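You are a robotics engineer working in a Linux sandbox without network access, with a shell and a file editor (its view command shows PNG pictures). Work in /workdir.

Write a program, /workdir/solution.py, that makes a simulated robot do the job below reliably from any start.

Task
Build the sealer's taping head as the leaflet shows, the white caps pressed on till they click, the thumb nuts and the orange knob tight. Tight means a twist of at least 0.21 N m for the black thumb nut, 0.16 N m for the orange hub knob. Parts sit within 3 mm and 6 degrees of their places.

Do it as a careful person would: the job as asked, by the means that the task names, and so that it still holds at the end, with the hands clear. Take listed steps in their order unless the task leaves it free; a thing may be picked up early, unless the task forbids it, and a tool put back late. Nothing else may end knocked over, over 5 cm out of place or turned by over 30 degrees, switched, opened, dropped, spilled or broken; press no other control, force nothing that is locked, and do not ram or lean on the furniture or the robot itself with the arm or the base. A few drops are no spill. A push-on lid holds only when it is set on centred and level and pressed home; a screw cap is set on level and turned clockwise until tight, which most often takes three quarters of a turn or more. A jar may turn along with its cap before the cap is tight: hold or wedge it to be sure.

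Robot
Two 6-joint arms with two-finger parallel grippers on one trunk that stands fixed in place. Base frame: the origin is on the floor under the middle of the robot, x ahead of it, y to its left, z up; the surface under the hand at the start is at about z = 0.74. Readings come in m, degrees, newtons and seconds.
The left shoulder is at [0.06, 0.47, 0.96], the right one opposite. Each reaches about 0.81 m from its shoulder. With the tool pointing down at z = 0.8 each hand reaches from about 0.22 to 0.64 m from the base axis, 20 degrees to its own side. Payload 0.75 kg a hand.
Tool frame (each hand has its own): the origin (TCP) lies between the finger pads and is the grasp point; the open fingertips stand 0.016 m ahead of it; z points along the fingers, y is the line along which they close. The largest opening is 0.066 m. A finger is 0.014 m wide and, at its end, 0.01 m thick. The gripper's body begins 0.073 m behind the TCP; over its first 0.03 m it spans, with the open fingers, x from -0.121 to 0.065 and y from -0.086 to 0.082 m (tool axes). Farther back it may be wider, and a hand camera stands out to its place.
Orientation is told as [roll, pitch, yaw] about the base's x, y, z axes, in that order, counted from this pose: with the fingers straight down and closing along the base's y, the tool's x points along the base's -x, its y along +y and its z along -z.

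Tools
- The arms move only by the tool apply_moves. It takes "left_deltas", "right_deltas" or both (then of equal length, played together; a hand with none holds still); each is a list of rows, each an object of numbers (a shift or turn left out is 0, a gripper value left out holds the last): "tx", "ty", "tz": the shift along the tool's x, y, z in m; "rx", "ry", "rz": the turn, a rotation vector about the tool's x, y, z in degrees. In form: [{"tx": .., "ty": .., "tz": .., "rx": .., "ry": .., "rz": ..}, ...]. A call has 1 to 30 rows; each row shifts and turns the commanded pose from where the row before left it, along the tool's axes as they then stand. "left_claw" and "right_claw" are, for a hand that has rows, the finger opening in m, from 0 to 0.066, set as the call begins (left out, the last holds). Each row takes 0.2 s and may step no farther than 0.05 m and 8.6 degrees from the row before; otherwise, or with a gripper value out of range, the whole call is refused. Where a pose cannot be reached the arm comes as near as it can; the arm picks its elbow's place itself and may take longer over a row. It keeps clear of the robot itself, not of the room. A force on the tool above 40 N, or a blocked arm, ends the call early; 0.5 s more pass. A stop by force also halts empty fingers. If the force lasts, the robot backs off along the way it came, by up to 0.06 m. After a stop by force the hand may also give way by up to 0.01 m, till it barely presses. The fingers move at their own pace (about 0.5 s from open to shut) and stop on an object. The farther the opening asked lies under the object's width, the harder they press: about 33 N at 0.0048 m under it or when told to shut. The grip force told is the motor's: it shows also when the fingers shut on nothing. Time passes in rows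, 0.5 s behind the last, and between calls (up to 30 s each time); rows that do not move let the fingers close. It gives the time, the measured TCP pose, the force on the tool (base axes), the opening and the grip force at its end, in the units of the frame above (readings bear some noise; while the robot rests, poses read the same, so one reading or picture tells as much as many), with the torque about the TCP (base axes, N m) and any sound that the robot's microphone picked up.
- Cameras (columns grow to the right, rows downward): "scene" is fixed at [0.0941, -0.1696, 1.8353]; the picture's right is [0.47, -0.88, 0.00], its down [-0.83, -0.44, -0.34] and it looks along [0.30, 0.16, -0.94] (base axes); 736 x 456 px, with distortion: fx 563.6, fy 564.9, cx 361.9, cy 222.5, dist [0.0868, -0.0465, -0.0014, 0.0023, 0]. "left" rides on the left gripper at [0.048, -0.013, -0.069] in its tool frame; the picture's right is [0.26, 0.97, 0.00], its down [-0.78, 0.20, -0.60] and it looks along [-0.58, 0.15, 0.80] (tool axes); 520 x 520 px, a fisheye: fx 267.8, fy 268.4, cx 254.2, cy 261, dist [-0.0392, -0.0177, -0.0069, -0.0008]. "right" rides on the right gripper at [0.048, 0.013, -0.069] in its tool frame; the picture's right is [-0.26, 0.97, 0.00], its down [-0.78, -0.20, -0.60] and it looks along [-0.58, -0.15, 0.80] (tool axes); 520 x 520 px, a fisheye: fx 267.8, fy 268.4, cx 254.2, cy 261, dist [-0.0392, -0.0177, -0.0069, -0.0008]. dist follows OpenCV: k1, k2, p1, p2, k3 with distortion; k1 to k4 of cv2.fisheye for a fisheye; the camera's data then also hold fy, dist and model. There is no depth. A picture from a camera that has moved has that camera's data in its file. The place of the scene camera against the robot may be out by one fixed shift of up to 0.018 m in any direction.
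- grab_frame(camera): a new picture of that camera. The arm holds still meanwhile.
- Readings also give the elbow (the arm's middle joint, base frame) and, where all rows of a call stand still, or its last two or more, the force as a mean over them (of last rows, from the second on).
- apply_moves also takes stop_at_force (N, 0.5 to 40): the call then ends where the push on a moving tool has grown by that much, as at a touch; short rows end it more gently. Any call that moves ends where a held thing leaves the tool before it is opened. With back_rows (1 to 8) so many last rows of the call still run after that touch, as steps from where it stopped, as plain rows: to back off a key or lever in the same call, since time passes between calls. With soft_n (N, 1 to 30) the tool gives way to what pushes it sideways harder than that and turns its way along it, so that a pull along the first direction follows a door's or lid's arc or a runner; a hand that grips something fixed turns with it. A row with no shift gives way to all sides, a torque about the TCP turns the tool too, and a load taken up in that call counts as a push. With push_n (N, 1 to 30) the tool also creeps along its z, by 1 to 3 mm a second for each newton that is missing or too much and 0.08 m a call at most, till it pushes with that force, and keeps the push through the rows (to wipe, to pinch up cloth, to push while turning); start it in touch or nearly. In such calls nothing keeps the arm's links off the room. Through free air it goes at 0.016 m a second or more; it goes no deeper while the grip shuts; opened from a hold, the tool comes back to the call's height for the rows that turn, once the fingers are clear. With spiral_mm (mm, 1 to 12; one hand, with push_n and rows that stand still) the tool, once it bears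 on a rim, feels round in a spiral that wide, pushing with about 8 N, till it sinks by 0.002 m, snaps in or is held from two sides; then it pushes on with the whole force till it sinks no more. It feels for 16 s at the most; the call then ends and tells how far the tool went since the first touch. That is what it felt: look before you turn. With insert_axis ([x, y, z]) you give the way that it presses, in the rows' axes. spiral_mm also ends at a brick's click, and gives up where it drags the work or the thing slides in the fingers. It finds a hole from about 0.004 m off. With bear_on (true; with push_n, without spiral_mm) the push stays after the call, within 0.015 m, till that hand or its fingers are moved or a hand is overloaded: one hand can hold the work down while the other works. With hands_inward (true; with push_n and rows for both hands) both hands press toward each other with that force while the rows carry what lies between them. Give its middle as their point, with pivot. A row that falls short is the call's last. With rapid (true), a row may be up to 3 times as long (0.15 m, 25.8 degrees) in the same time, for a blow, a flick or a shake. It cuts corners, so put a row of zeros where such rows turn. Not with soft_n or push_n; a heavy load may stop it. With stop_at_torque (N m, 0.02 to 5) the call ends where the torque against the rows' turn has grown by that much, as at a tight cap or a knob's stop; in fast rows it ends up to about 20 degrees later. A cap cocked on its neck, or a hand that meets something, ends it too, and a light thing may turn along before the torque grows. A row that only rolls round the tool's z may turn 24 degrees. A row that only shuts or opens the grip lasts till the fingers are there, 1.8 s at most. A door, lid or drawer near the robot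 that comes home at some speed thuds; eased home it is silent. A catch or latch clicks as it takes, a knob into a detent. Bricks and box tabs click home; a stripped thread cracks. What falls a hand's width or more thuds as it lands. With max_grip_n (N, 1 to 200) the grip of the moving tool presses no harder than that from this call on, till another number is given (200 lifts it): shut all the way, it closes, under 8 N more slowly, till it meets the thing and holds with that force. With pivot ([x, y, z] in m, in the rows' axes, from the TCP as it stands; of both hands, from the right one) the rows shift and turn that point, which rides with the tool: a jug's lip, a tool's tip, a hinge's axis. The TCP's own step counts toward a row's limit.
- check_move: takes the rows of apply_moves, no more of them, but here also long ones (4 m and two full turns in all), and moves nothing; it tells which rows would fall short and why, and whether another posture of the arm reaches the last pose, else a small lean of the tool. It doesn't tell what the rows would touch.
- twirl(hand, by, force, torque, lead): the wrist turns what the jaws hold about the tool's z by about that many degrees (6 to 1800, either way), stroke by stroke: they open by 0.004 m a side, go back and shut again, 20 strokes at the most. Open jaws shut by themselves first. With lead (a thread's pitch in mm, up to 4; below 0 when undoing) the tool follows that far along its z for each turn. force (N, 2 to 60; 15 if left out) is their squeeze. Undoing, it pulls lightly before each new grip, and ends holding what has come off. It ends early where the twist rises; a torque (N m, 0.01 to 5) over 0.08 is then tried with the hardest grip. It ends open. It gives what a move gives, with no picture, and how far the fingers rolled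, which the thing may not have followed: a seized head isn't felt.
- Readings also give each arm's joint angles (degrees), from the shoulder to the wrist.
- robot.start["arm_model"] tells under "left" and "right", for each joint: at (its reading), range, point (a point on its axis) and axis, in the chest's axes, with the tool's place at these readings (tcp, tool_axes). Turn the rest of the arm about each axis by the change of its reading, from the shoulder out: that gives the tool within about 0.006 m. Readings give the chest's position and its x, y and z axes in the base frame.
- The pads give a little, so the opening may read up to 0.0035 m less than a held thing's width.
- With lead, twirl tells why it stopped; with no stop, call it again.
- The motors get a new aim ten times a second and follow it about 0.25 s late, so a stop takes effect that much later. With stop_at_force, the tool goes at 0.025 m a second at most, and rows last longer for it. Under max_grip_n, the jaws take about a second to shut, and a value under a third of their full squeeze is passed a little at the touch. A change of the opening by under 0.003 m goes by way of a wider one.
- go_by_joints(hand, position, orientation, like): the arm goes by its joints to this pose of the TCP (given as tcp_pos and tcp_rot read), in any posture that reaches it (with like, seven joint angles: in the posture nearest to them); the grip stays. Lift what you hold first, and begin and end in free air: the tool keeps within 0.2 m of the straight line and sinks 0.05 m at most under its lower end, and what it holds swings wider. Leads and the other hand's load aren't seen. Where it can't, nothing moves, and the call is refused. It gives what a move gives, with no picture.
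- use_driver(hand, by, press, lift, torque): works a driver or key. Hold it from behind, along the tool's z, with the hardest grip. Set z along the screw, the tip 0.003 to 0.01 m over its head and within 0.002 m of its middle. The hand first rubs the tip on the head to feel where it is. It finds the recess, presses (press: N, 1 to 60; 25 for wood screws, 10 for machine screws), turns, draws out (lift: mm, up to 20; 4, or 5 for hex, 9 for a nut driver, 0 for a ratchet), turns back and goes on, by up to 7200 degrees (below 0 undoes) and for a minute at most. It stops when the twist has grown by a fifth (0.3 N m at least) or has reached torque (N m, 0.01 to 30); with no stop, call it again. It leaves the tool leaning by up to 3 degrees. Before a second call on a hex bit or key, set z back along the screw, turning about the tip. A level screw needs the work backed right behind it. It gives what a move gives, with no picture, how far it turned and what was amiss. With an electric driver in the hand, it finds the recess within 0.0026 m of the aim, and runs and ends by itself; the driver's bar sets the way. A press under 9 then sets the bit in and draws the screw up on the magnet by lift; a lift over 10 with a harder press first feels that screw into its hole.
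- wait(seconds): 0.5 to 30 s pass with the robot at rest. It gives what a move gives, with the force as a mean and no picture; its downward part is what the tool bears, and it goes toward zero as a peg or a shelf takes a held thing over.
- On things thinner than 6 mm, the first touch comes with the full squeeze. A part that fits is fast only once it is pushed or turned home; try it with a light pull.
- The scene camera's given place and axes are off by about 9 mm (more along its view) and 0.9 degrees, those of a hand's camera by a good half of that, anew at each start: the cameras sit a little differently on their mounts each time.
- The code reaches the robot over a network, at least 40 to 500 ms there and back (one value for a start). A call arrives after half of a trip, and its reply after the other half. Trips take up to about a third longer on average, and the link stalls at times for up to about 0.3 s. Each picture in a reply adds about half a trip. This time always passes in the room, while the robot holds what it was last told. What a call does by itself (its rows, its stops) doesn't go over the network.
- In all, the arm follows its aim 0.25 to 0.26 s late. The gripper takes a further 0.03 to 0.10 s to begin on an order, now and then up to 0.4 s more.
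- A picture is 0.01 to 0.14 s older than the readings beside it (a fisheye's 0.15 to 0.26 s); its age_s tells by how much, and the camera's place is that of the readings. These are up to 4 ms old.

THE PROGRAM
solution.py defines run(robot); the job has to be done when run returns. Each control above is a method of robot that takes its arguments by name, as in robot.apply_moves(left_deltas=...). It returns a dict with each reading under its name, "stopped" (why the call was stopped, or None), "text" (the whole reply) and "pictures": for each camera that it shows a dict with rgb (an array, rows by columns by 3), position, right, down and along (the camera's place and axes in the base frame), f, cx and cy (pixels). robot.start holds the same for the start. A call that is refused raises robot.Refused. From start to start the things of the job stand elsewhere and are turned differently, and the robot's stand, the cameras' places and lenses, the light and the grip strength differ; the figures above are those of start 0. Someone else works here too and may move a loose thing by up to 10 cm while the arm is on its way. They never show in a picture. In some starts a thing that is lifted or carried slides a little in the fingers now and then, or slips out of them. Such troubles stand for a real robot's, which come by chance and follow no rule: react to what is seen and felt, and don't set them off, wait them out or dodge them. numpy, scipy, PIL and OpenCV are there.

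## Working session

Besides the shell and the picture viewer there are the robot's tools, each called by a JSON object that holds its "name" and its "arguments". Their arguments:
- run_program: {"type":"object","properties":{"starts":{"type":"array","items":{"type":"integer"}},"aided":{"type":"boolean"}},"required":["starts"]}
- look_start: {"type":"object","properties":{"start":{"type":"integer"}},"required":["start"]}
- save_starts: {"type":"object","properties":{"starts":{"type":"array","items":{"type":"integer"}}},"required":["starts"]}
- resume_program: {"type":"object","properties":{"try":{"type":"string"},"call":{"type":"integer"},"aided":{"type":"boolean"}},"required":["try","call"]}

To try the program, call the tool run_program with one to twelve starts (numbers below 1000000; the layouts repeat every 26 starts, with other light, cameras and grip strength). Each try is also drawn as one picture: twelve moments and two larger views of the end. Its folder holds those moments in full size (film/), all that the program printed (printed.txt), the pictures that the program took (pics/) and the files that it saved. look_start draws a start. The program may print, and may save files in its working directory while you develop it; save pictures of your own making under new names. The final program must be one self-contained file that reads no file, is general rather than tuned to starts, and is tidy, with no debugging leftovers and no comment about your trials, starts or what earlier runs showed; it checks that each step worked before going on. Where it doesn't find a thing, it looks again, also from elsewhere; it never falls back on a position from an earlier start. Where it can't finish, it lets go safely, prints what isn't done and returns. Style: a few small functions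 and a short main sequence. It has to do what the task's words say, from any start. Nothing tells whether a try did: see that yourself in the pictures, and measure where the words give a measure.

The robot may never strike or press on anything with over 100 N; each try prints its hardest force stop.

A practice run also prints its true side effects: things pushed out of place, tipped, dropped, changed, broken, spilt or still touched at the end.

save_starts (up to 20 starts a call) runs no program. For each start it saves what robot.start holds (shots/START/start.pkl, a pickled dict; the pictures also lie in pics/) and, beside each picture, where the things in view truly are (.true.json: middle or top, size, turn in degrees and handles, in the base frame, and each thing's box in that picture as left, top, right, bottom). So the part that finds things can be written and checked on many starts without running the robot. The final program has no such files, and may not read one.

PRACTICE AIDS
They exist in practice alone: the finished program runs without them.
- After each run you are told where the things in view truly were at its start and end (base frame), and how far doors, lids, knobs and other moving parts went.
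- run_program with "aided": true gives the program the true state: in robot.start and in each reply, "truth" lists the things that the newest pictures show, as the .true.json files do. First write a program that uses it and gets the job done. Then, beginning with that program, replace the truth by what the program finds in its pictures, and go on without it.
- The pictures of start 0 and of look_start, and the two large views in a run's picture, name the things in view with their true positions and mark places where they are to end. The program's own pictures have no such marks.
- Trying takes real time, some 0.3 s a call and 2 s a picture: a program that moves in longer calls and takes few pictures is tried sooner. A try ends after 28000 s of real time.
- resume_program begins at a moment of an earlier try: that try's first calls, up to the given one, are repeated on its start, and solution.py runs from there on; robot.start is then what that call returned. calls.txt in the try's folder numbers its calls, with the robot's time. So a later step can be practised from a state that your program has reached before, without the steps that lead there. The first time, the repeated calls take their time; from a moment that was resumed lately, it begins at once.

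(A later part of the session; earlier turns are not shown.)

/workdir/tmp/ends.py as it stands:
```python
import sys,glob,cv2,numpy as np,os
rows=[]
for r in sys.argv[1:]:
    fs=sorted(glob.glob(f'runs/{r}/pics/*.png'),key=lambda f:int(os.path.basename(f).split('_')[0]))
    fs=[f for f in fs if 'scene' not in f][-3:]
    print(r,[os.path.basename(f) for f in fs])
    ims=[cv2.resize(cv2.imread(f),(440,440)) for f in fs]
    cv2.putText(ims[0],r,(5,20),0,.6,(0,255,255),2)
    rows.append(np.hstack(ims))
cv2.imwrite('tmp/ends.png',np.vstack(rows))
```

View /workdir/tmp/ends.png

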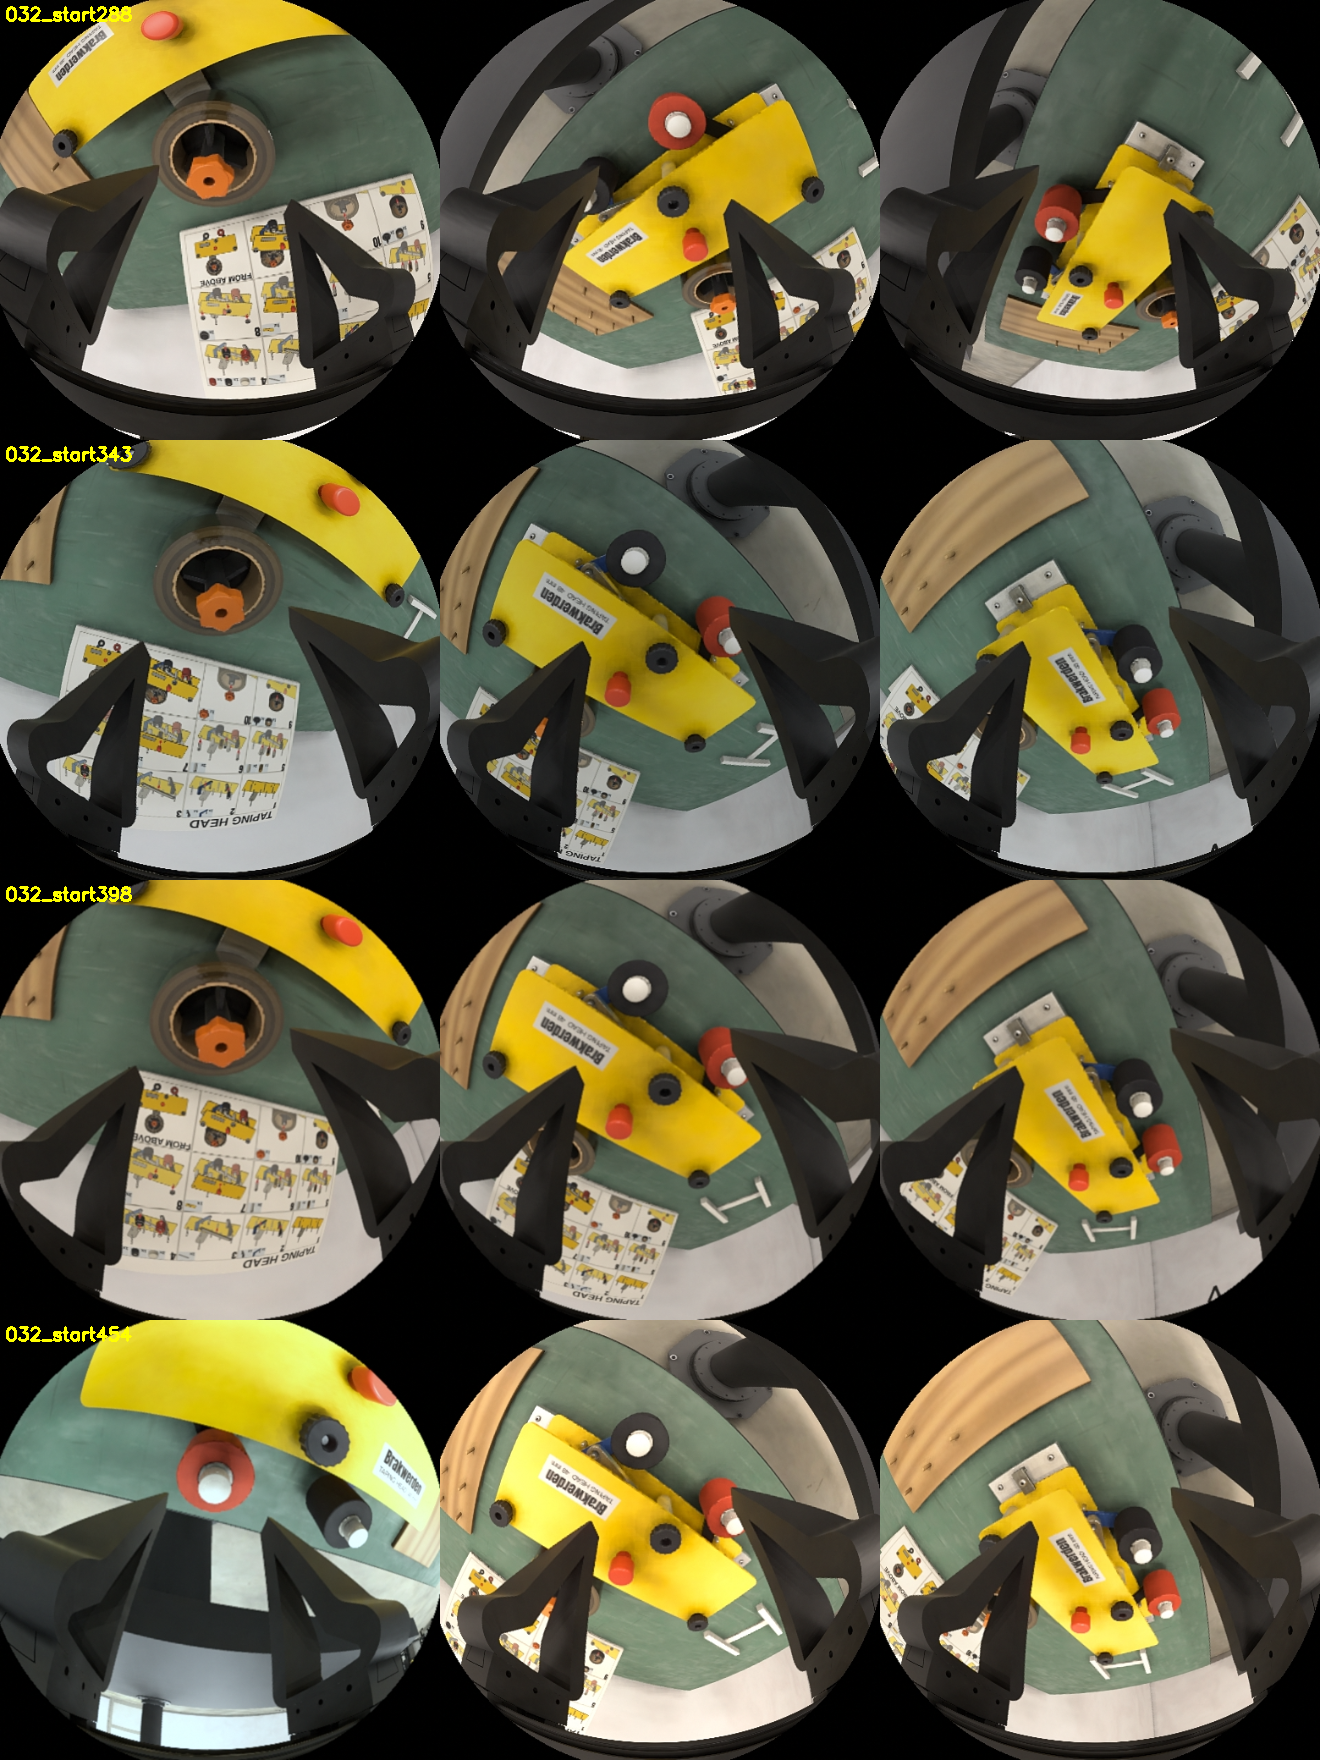

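{"name": "run_program", "arguments": {"starts": [508,562,616,670,725,789]}}

```text
start 508: the program ran to its end; ended at 2813 s after 1221 calls; force stops 0; side effects: none; picture: runs/033_start508/film.png
truly, at the start (base frame, m): black swing arm middle [0.296, 0.121, 0.773], turned -74.0 degrees; red rubber roller middle [0.733, -0.345, 0.765], turned 112.0 degrees; blue swing arm middle [0.494, 0.216, 0.773], turned 15.0 degrees; black rubber roller middle [0.516, -0.487, 0.765], turned -85.0 degrees; link bar middle [0.55, 0.315, 0.76], turned 0.0 degrees; white guide roller middle [0.626, -0.28, 0.767], turned -176.0 degrees; knurled brass roller middle [0.281, -0.028, 0.767], turned 9.0 degrees; white guide roller middle [0.355, -0.203, 0.767], turned 26.0 degrees; spacer tube middle [0.289, -0.465, 0.77], turned 26.0 degrees; spacer tube middle [0.626, -0.377, 0.747], turned -92.0 degrees; spacer tube middle [0.601, -0.156, 0.77], turned 124.0 degrees; yellow cover plate middle [0.601, 0.474, 0.772], turned -158.0 degrees; tape hub middle [0.505, -0.126, 0.773], turned -105.0 degrees; small tape roll middle [0.541, 0.056, 0.764], turned -93.0 degrees; axle cap middle [0.277, -0.208, 0.747], turned -72.0 degrees; axle cap middle [0.302, -0.109, 0.747], turned -123.0 degrees
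truly, at the end (base frame, m): black swing arm middle [0.343, 0.087, 0.789], turned -149.0 degrees; red rubber roller middle [0.293, 0.055, 0.787], turned 97.0 degrees; blue swing arm middle [0.329, -0.079, 0.789], turned 149.0 degrees; black rubber roller middle [0.292, -0.055, 0.786], turned -165.0 degrees; link bar middle [0.364, 0.018, 0.775], turned -106.0 degrees; white guide roller middle [0.414, -0.058, 0.783], turned 170.0 degrees; spacer tube middle [0.418, -0.135, 0.786], turned -20.0 degrees; spacer tube middle [0.418, 0.134, 0.786], turned 126.0 degrees; yellow cover plate middle [0.38, -0.001, 0.833], turned -90.0 degrees; tape hub middle [0.514, -0.03, 0.789], turned -165.0 degrees; small tape roll middle [0.512, -0.03, 0.784], turned 178.0 degrees; axle cap middle [0.293, 0.056, 0.821], turned 110.0 degrees; axle cap middle [0.291, -0.056, 0.82], turned 12.0 degrees; black thumb nut middle [0.341, 0.012, 0.828], turned -11.0 degrees; black thumb nut middle [0.418, -0.134, 0.828], turned 145.0 degrees; black thumb nut middle [0.418, 0.134, 0.828], turned 124.0 degrees
The nut is screwed down: it bore 0.28 N m.
The nut is screwed down: it bore 0.40 N m.
The nut is screwed down: it bore 0.40 N m.
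The knob is screwed down: it bore 0.47 N m.
The taping head is built.

start 562: the program ran to its end; ended at 3010 s after 1323 calls; force stops 0; side effects: none; picture: runs/033_start562/film.png
truly, at the start (base frame, m): black swing arm middle [0.384, 0.225, 0.773], turned 171.0 degrees; red rubber roller middle [0.369, -0.509, 0.765], turned -57.0 degrees; blue swing arm middle [0.566, 0.238, 0.773], turned 10.0 degrees; black rubber roller middle [0.63, -0.478, 0.765], turned -161.0 degrees; link bar middle [0.382, 0.311, 0.76], turned -11.0 degrees; white guide roller middle [0.277, -0.259, 0.777], turned 84.0 degrees; knurled brass roller middle [0.28, -0.142, 0.767], turned 15.0 degrees; white guide roller middle [0.265, -0.314, 0.777], turned 119.0 degrees; spacer tube middle [0.387, -0.206, 0.758], turned 1.0 degrees; spacer tube middle [0.552, -0.183, 0.77], turned 116.0 degrees; spacer tube middle [0.463, -0.117, 0.77], turned 21.0 degrees; yellow cover plate middle [0.405, 0.497, 0.769], turned 8.0 degrees; tape hub middle [0.555, -0.092, 0.773], turned -58.0 degrees; small tape roll middle [0.537, 0.099, 0.764], turned 137.0 degrees; axle cap middle [0.504, -0.286, 0.757], turned -178.0 degrees; axle cap middle [0.261, -0.046, 0.747], turned 113.0 degrees
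truly, at the end (base frame, m): black swing arm middle [0.343, 0.086, 0.789], turned -148.0 degrees; red rubber roller middle [0.294, 0.054, 0.787], turned -129.0 degrees; blue swing arm middle [0.329, -0.078, 0.789], turned 149.0 degrees; black rubber roller middle [0.293, -0.055, 0.786], turned -81.0 degrees; link bar middle [0.363, 0.017, 0.775], turned 74.0 degrees; spacer tube middle [0.417, -0.134, 0.786], turned -67.0 degrees; yellow cover plate middle [0.38, 0.001, 0.833], turned -90.0 degrees; tape hub middle [0.515, -0.03, 0.789], turned -45.0 degrees; small tape roll middle [0.516, -0.028, 0.784], turned 178.0 degrees; axle cap middle [0.292, -0.056, 0.82], turned 166.0 degrees; axle cap middle [0.293, 0.055, 0.821], turned -7.0 degrees; black thumb nut middle [0.418, -0.134, 0.828], turned -163.0 degrees; black thumb nut middle [0.341, 0.012, 0.828], turned 89.0 degrees; black thumb nut middle [0.418, 0.134, 0.828], turned -71.0 degrees; orange hub knob middle [0.515, -0.03, 0.832], turned -30.0 degrees; plate rest middle [0.395, 0.38, 0.748], turned -11.0 degrees
Trouble with the black roller: the black roller slipped out of the fingers.
Trouble with the cap: the cap is not where it was.
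The nut is screwed down: it bore 0.30 N m.
The nut is screwed down: it bore 0.51 N m.
The nut is screwed down: it bore 0.29 N m.
The knob is screwed down: it bore 0.69 N m.
The taping head is built.

start 616: the program ran to its end; ended at 3160 s after 1478 calls; force stops 0; side effects: none; picture: runs/033_start616/film.png
truly, at the start (base frame, m): black swing arm middle [0.31, 0.107, 0.773], turned 76.0 degrees; red rubber roller middle [0.324, -0.155, 0.765], turned -33.0 degrees; blue swing arm middle [0.607, 0.146, 0.773], turned -173.0 degrees; black rubber roller middle [0.516, -0.395, 0.775], turned -69.0 degrees; link bar middle [0.557, 0.236, 0.76], turned 9.0 degrees; white guide roller middle [0.664, -0.165, 0.767], turned -171.0 degrees; knurled brass roller middle [0.59, -0.568, 0.767], turned -134.0 degrees; white guide roller middle [0.539, -0.242, 0.751], turned 3.0 degrees; spacer tube middle [0.664, -0.117, 0.77], turned -43.0 degrees; spacer tube middle [0.285, -0.278, 0.77], turned -109.0 degrees; spacer tube middle [0.672, -0.207, 0.77], turned -180.0 degrees; yellow cover plate middle [0.502, 0.364, 0.773], turned -177.0 degrees; tape hub middle [0.57, -0.165, 0.773], turned 148.0 degrees; small tape roll middle [0.588, 0.026, 0.764], turned -122.0 degrees; axle cap middle [0.529, -0.528, 0.747], turned 65.0 degrees; axle cap middle [0.506, -0.321, 0.757], turned -132.0 degrees
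truly, at the end (base frame, m): black swing arm middle [0.393, 0.036, 0.789], turned -149.0 degrees; red rubber roller middle [0.343, 0.006, 0.787], turned -88.0 degrees; blue swing arm middle [0.379, -0.128, 0.789], turned 149.0 degrees; black rubber roller middle [0.343, -0.106, 0.786], turned 100.0 degrees; link bar middle [0.414, -0.033, 0.775], turned -106.0 degrees; spacer tube middle [0.391, -0.038, 0.786], turned -82.0 degrees; spacer tube middle [0.468, -0.183, 0.786], turned -110.0 degrees; yellow cover plate middle [0.43, -0.051, 0.833], turned -90.0 degrees; tape hub middle [0.565, -0.081, 0.789], turned 122.0 degrees; small tape roll middle [0.565, -0.081, 0.784], turned 92.0 degrees; axle cap middle [0.341, -0.106, 0.82], turned -145.0 degrees; axle cap middle [0.343, 0.006, 0.821], turned 124.0 degrees; black thumb nut middle [0.468, -0.184, 0.828], turned 142.0 degrees; black thumb nut middle [0.391, -0.038, 0.828], turned 13.0 degrees; black thumb nut middle [0.468, 0.084, 0.828], turned -36.0 degrees; orange hub knob middle [0.565, -0.08, 0.832], turned 148.0 degrees
Trouble with the blue arm: the blue arm slipped out of the fingers.
Trouble with the red roller: the hand is held up.
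The nut is screwed down: it bore 0.37 N m.
The nut is screwed down: it bore 0.54 N m.
The nut is screwed down: it bore 0.31 N m.
The knob is screwed down: it bore 0.68 N m.
The taping head is built.

start 670: the program ran to its end; ended at 2940 s after 1188 calls; force stops 0; side effects: none; picture: runs/033_start670/film.png
truly, at the start (base frame, m): black swing arm middle [0.406, 0.21, 0.773], turned -35.0 degrees; red rubber roller middle [0.271, -0.509, 0.765], turned 99.0 degrees; blue swing arm middle [0.266, 0.04, 0.773], turned 108.0 degrees; black rubber roller middle [0.434, -0.524, 0.765], turned 59.0 degrees; link bar middle [0.431, 0.331, 0.76], turned -6.0 degrees; white guide roller middle [0.297, -0.189, 0.751], turned 113.0 degrees; knurled brass roller middle [0.304, -0.077, 0.767], turned 63.0 degrees; white guide roller middle [0.258, -0.448, 0.767], turned -79.0 degrees; spacer tube middle [0.481, -0.166, 0.77], turned 34.0 degrees; spacer tube middle [0.741, -0.305, 0.77], turned 130.0 degrees; spacer tube middle [0.304, -0.451, 0.77], turned 54.0 degrees; yellow cover plate middle [0.407, 0.467, 0.773], turned -14.0 degrees; tape hub middle [0.57, -0.143, 0.773], turned -77.0 degrees; small tape roll middle [0.54, 0.072, 0.764], turned -11.0 degrees; axle cap middle [0.252, -0.184, 0.747], turned 39.0 degrees; axle cap middle [0.448, -0.214, 0.749], turned -159.0 degrees
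truly, at the end (base frame, m): 
Trouble with the cap: the cap is not where it was.
The nut is screwed down: it bore 0.55 N m.
The nut is screwed down: it bore 0.65 N m.
The nut is screwed down: it bore 0.28 N m.
Trouble with the roll: the roll is not where it was.
Trouble with the knob: something is in the way of the fingers at the knob.
The knob is screwed down: it bore 0.65 N m.
The taping head is built.

start 725: the program ran to its end; ended at 3352 s after 1537 calls; force stops 1, the hardest at 40 N; side effects: none; picture: runs/033_start725/film.png
truly, at the start (base frame, m): black swing arm middle [0.386, 0.272, 0.773], turned -31.0 degrees; red rubber roller middle [0.411, -0.185, 0.775], turned 49.0 degrees; blue swing arm middle [0.554, 0.302, 0.773], turned 5.0 degrees; black rubber roller middle [0.32, -0.27, 0.775], turned -61.0 degrees; link bar middle [0.47, 0.38, 0.76], turned -21.0 degrees; white guide roller middle [0.454, -0.431, 0.767], turned -31.0 degrees; knurled brass roller middle [0.646, 0.054, 0.767], turned -104.0 degrees; white guide roller middle [0.748, -0.246, 0.767], turned 66.0 degrees; spacer tube middle [0.767, -0.411, 0.77], turned -52.0 degrees; spacer tube middle [0.506, -0.277, 0.78], turned -39.0 degrees; spacer tube middle [0.641, -0.051, 0.77], turned 124.0 degrees; yellow cover plate middle [0.519, 0.475, 0.773], turned 156.0 degrees; tape hub middle [0.56, -0.078, 0.773], turned -98.0 degrees; small tape roll middle [0.557, 0.162, 0.764], turned 100.0 degrees; axle cap middle [0.566, -0.177, 0.757], turned 14.0 degrees; axle cap middle [0.552, -0.418, 0.747], turned -132.0 degrees
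truly, at the end (base frame, m): black swing arm middle [0.393, 0.136, 0.789], turned -148.0 degrees; red rubber roller middle [0.344, 0.105, 0.787], turned -168.0 degrees; blue swing arm middle [0.38, -0.027, 0.789], turned 147.0 degrees; black rubber roller middle [0.344, -0.004, 0.786], turned 103.0 degrees; link bar middle [0.414, 0.069, 0.775], turned -107.0 degrees; white guide roller middle [0.464, -0.008, 0.783], turned 81.0 degrees; spacer tube middle [0.391, 0.061, 0.786], turned -37.0 degrees; spacer tube middle [0.467, 0.184, 0.786], turned -157.0 degrees; spacer tube middle [0.468, -0.085, 0.786], turned 77.0 degrees; yellow cover plate middle [0.431, 0.051, 0.833], turned -90.0 degrees; tape hub middle [0.565, 0.019, 0.789], turned -137.0 degrees; small tape roll middle [0.564, 0.019, 0.784], turned 160.0 degrees; axle cap middle [0.343, 0.105, 0.821], turned 60.0 degrees; axle cap middle [0.343, -0.003, 0.82], turned 18.0 degrees; black thumb nut middle [0.468, -0.084, 0.828], turned 164.0 degrees; black thumb nut middle [0.391, 0.062, 0.828], turned -25.0 degrees
Trouble with the red roller: the red roller slipped out of the fingers.
The nut is screwed down: it bore 0.50 N m.
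The nut is screwed down: it bore 0.42 N m.
Trouble with the nut: something is in the way of the fingers at the nut.
The nut is screwed down: it bore 0.35 N m.
Trouble with the knob: the knob is not where it was.
The knob is screwed down: it bore 0.48 N m.
Trouble with the knob: the hand is held up.
The knob is screwed down: it bore 0.50 N m.
The taping head is built.

start 789: the program ran to its end; ended at 2870 s after 1232 calls; force stops 0; side effects: none; picture: runs/033_start789/film.png
truly, at the start (base frame, m): black swing arm middle [0.326, 0.116, 0.773], turned -114.0 degrees; red rubber roller middle [0.584, -0.297, 0.775], turned 19.0 degrees; blue swing arm middle [0.525, 0.195, 0.773], turned -7.0 degrees; black rubber roller middle [0.463, -0.578, 0.765], turned 145.0 degrees; link bar middle [0.522, 0.275, 0.76], turned -11.0 degrees; white guide roller middle [0.561, -0.593, 0.767], turned 72.0 degrees; knurled brass roller middle [0.551, -0.524, 0.767], turned -1.0 degrees; white guide roller middle [0.739, -0.452, 0.767], turned 161.0 degrees; spacer tube middle [0.68, -0.316, 0.77], turned -45.0 degrees; spacer tube middle [0.356, -0.341, 0.78], turned -28.0 degrees; spacer tube middle [0.346, -0.251, 0.77], turned 136.0 degrees; yellow cover plate middle [0.599, 0.379, 0.773], turned -21.0 degrees; tape hub middle [0.554, -0.165, 0.773], turned 103.0 degrees; small tape roll middle [0.581, 0.02, 0.764], turned -124.0 degrees; axle cap middle [0.351, -0.534, 0.747], turned 127.0 degrees; axle cap middle [0.323, -0.189, 0.747], turned 63.0 degrees
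truly, at the end (base frame, m): black swing arm middle [0.393, 0.036, 0.789], turned -148.0 degrees; red rubber roller middle [0.344, 0.005, 0.787], turned -98.0 degrees; blue swing arm middle [0.379, -0.129, 0.789], turned 149.0 degrees; black rubber roller middle [0.342, -0.106, 0.786], turned 95.0 degrees; link bar middle [0.413, -0.033, 0.775], turned -107.0 degrees; white guide roller middle [0.463, -0.107, 0.783], turned -65.0 degrees; spacer tube middle [0.39, -0.038, 0.786], turned -58.0 degrees; spacer tube middle [0.468, -0.184, 0.786], turned -70.0 degrees; yellow cover plate middle [0.429, -0.05, 0.833], turned -90.0 degrees; tape hub middle [0.564, -0.08, 0.789], turned -179.0 degrees; small tape roll middle [0.563, -0.079, 0.784], turned 103.0 degrees; axle cap middle [0.341, -0.106, 0.82], turned -67.0 degrees; axle cap middle [0.343, 0.005, 0.821], turned -100.0 degrees; black thumb nut middle [0.391, -0.038, 0.828], turned -120.0 degrees; black thumb nut middle [0.468, 0.084, 0.828], turned 137.0 degrees; black thumb nut middle [0.468, -0.184, 0.828], turned -132.0 degrees
The nut is screwed down: it bore 0.28 N m.
The nut is screwed down: it bore 0.32 N m.
The nut is screwed down: it bore 0.39 N m.
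The knob is screwed down: it bore 0.66 N m.
The taping head is built.
```

```bash
cd /workdir && python3 tmp/ends.py 033_start508 033_start562 033_start616 && cp tmp/ends.png tmp/ends_a.png && python3 tmp/ends.py 033_start670 033_start725 033_start789 && cp tmp/ends.png tmp/ends_b.png
```

```text
033_start508 ['1283_right.png', '1287_left.png', '1289_left.png']
033_start562 ['1380_left.png', '1390_right.png', '1393_right.png']
033_start616 ['1535_left.png', '1546_right.png', '1548_right.png']
033_start670 ['1244_right.png', '1254_left.png', '1256_left.png']
033_start725 ['1605_left.png', '1607_left.png', '1609_left.png']
033_start789 ['1287_right.png', '1298_right.png', '1300_right.png']
```

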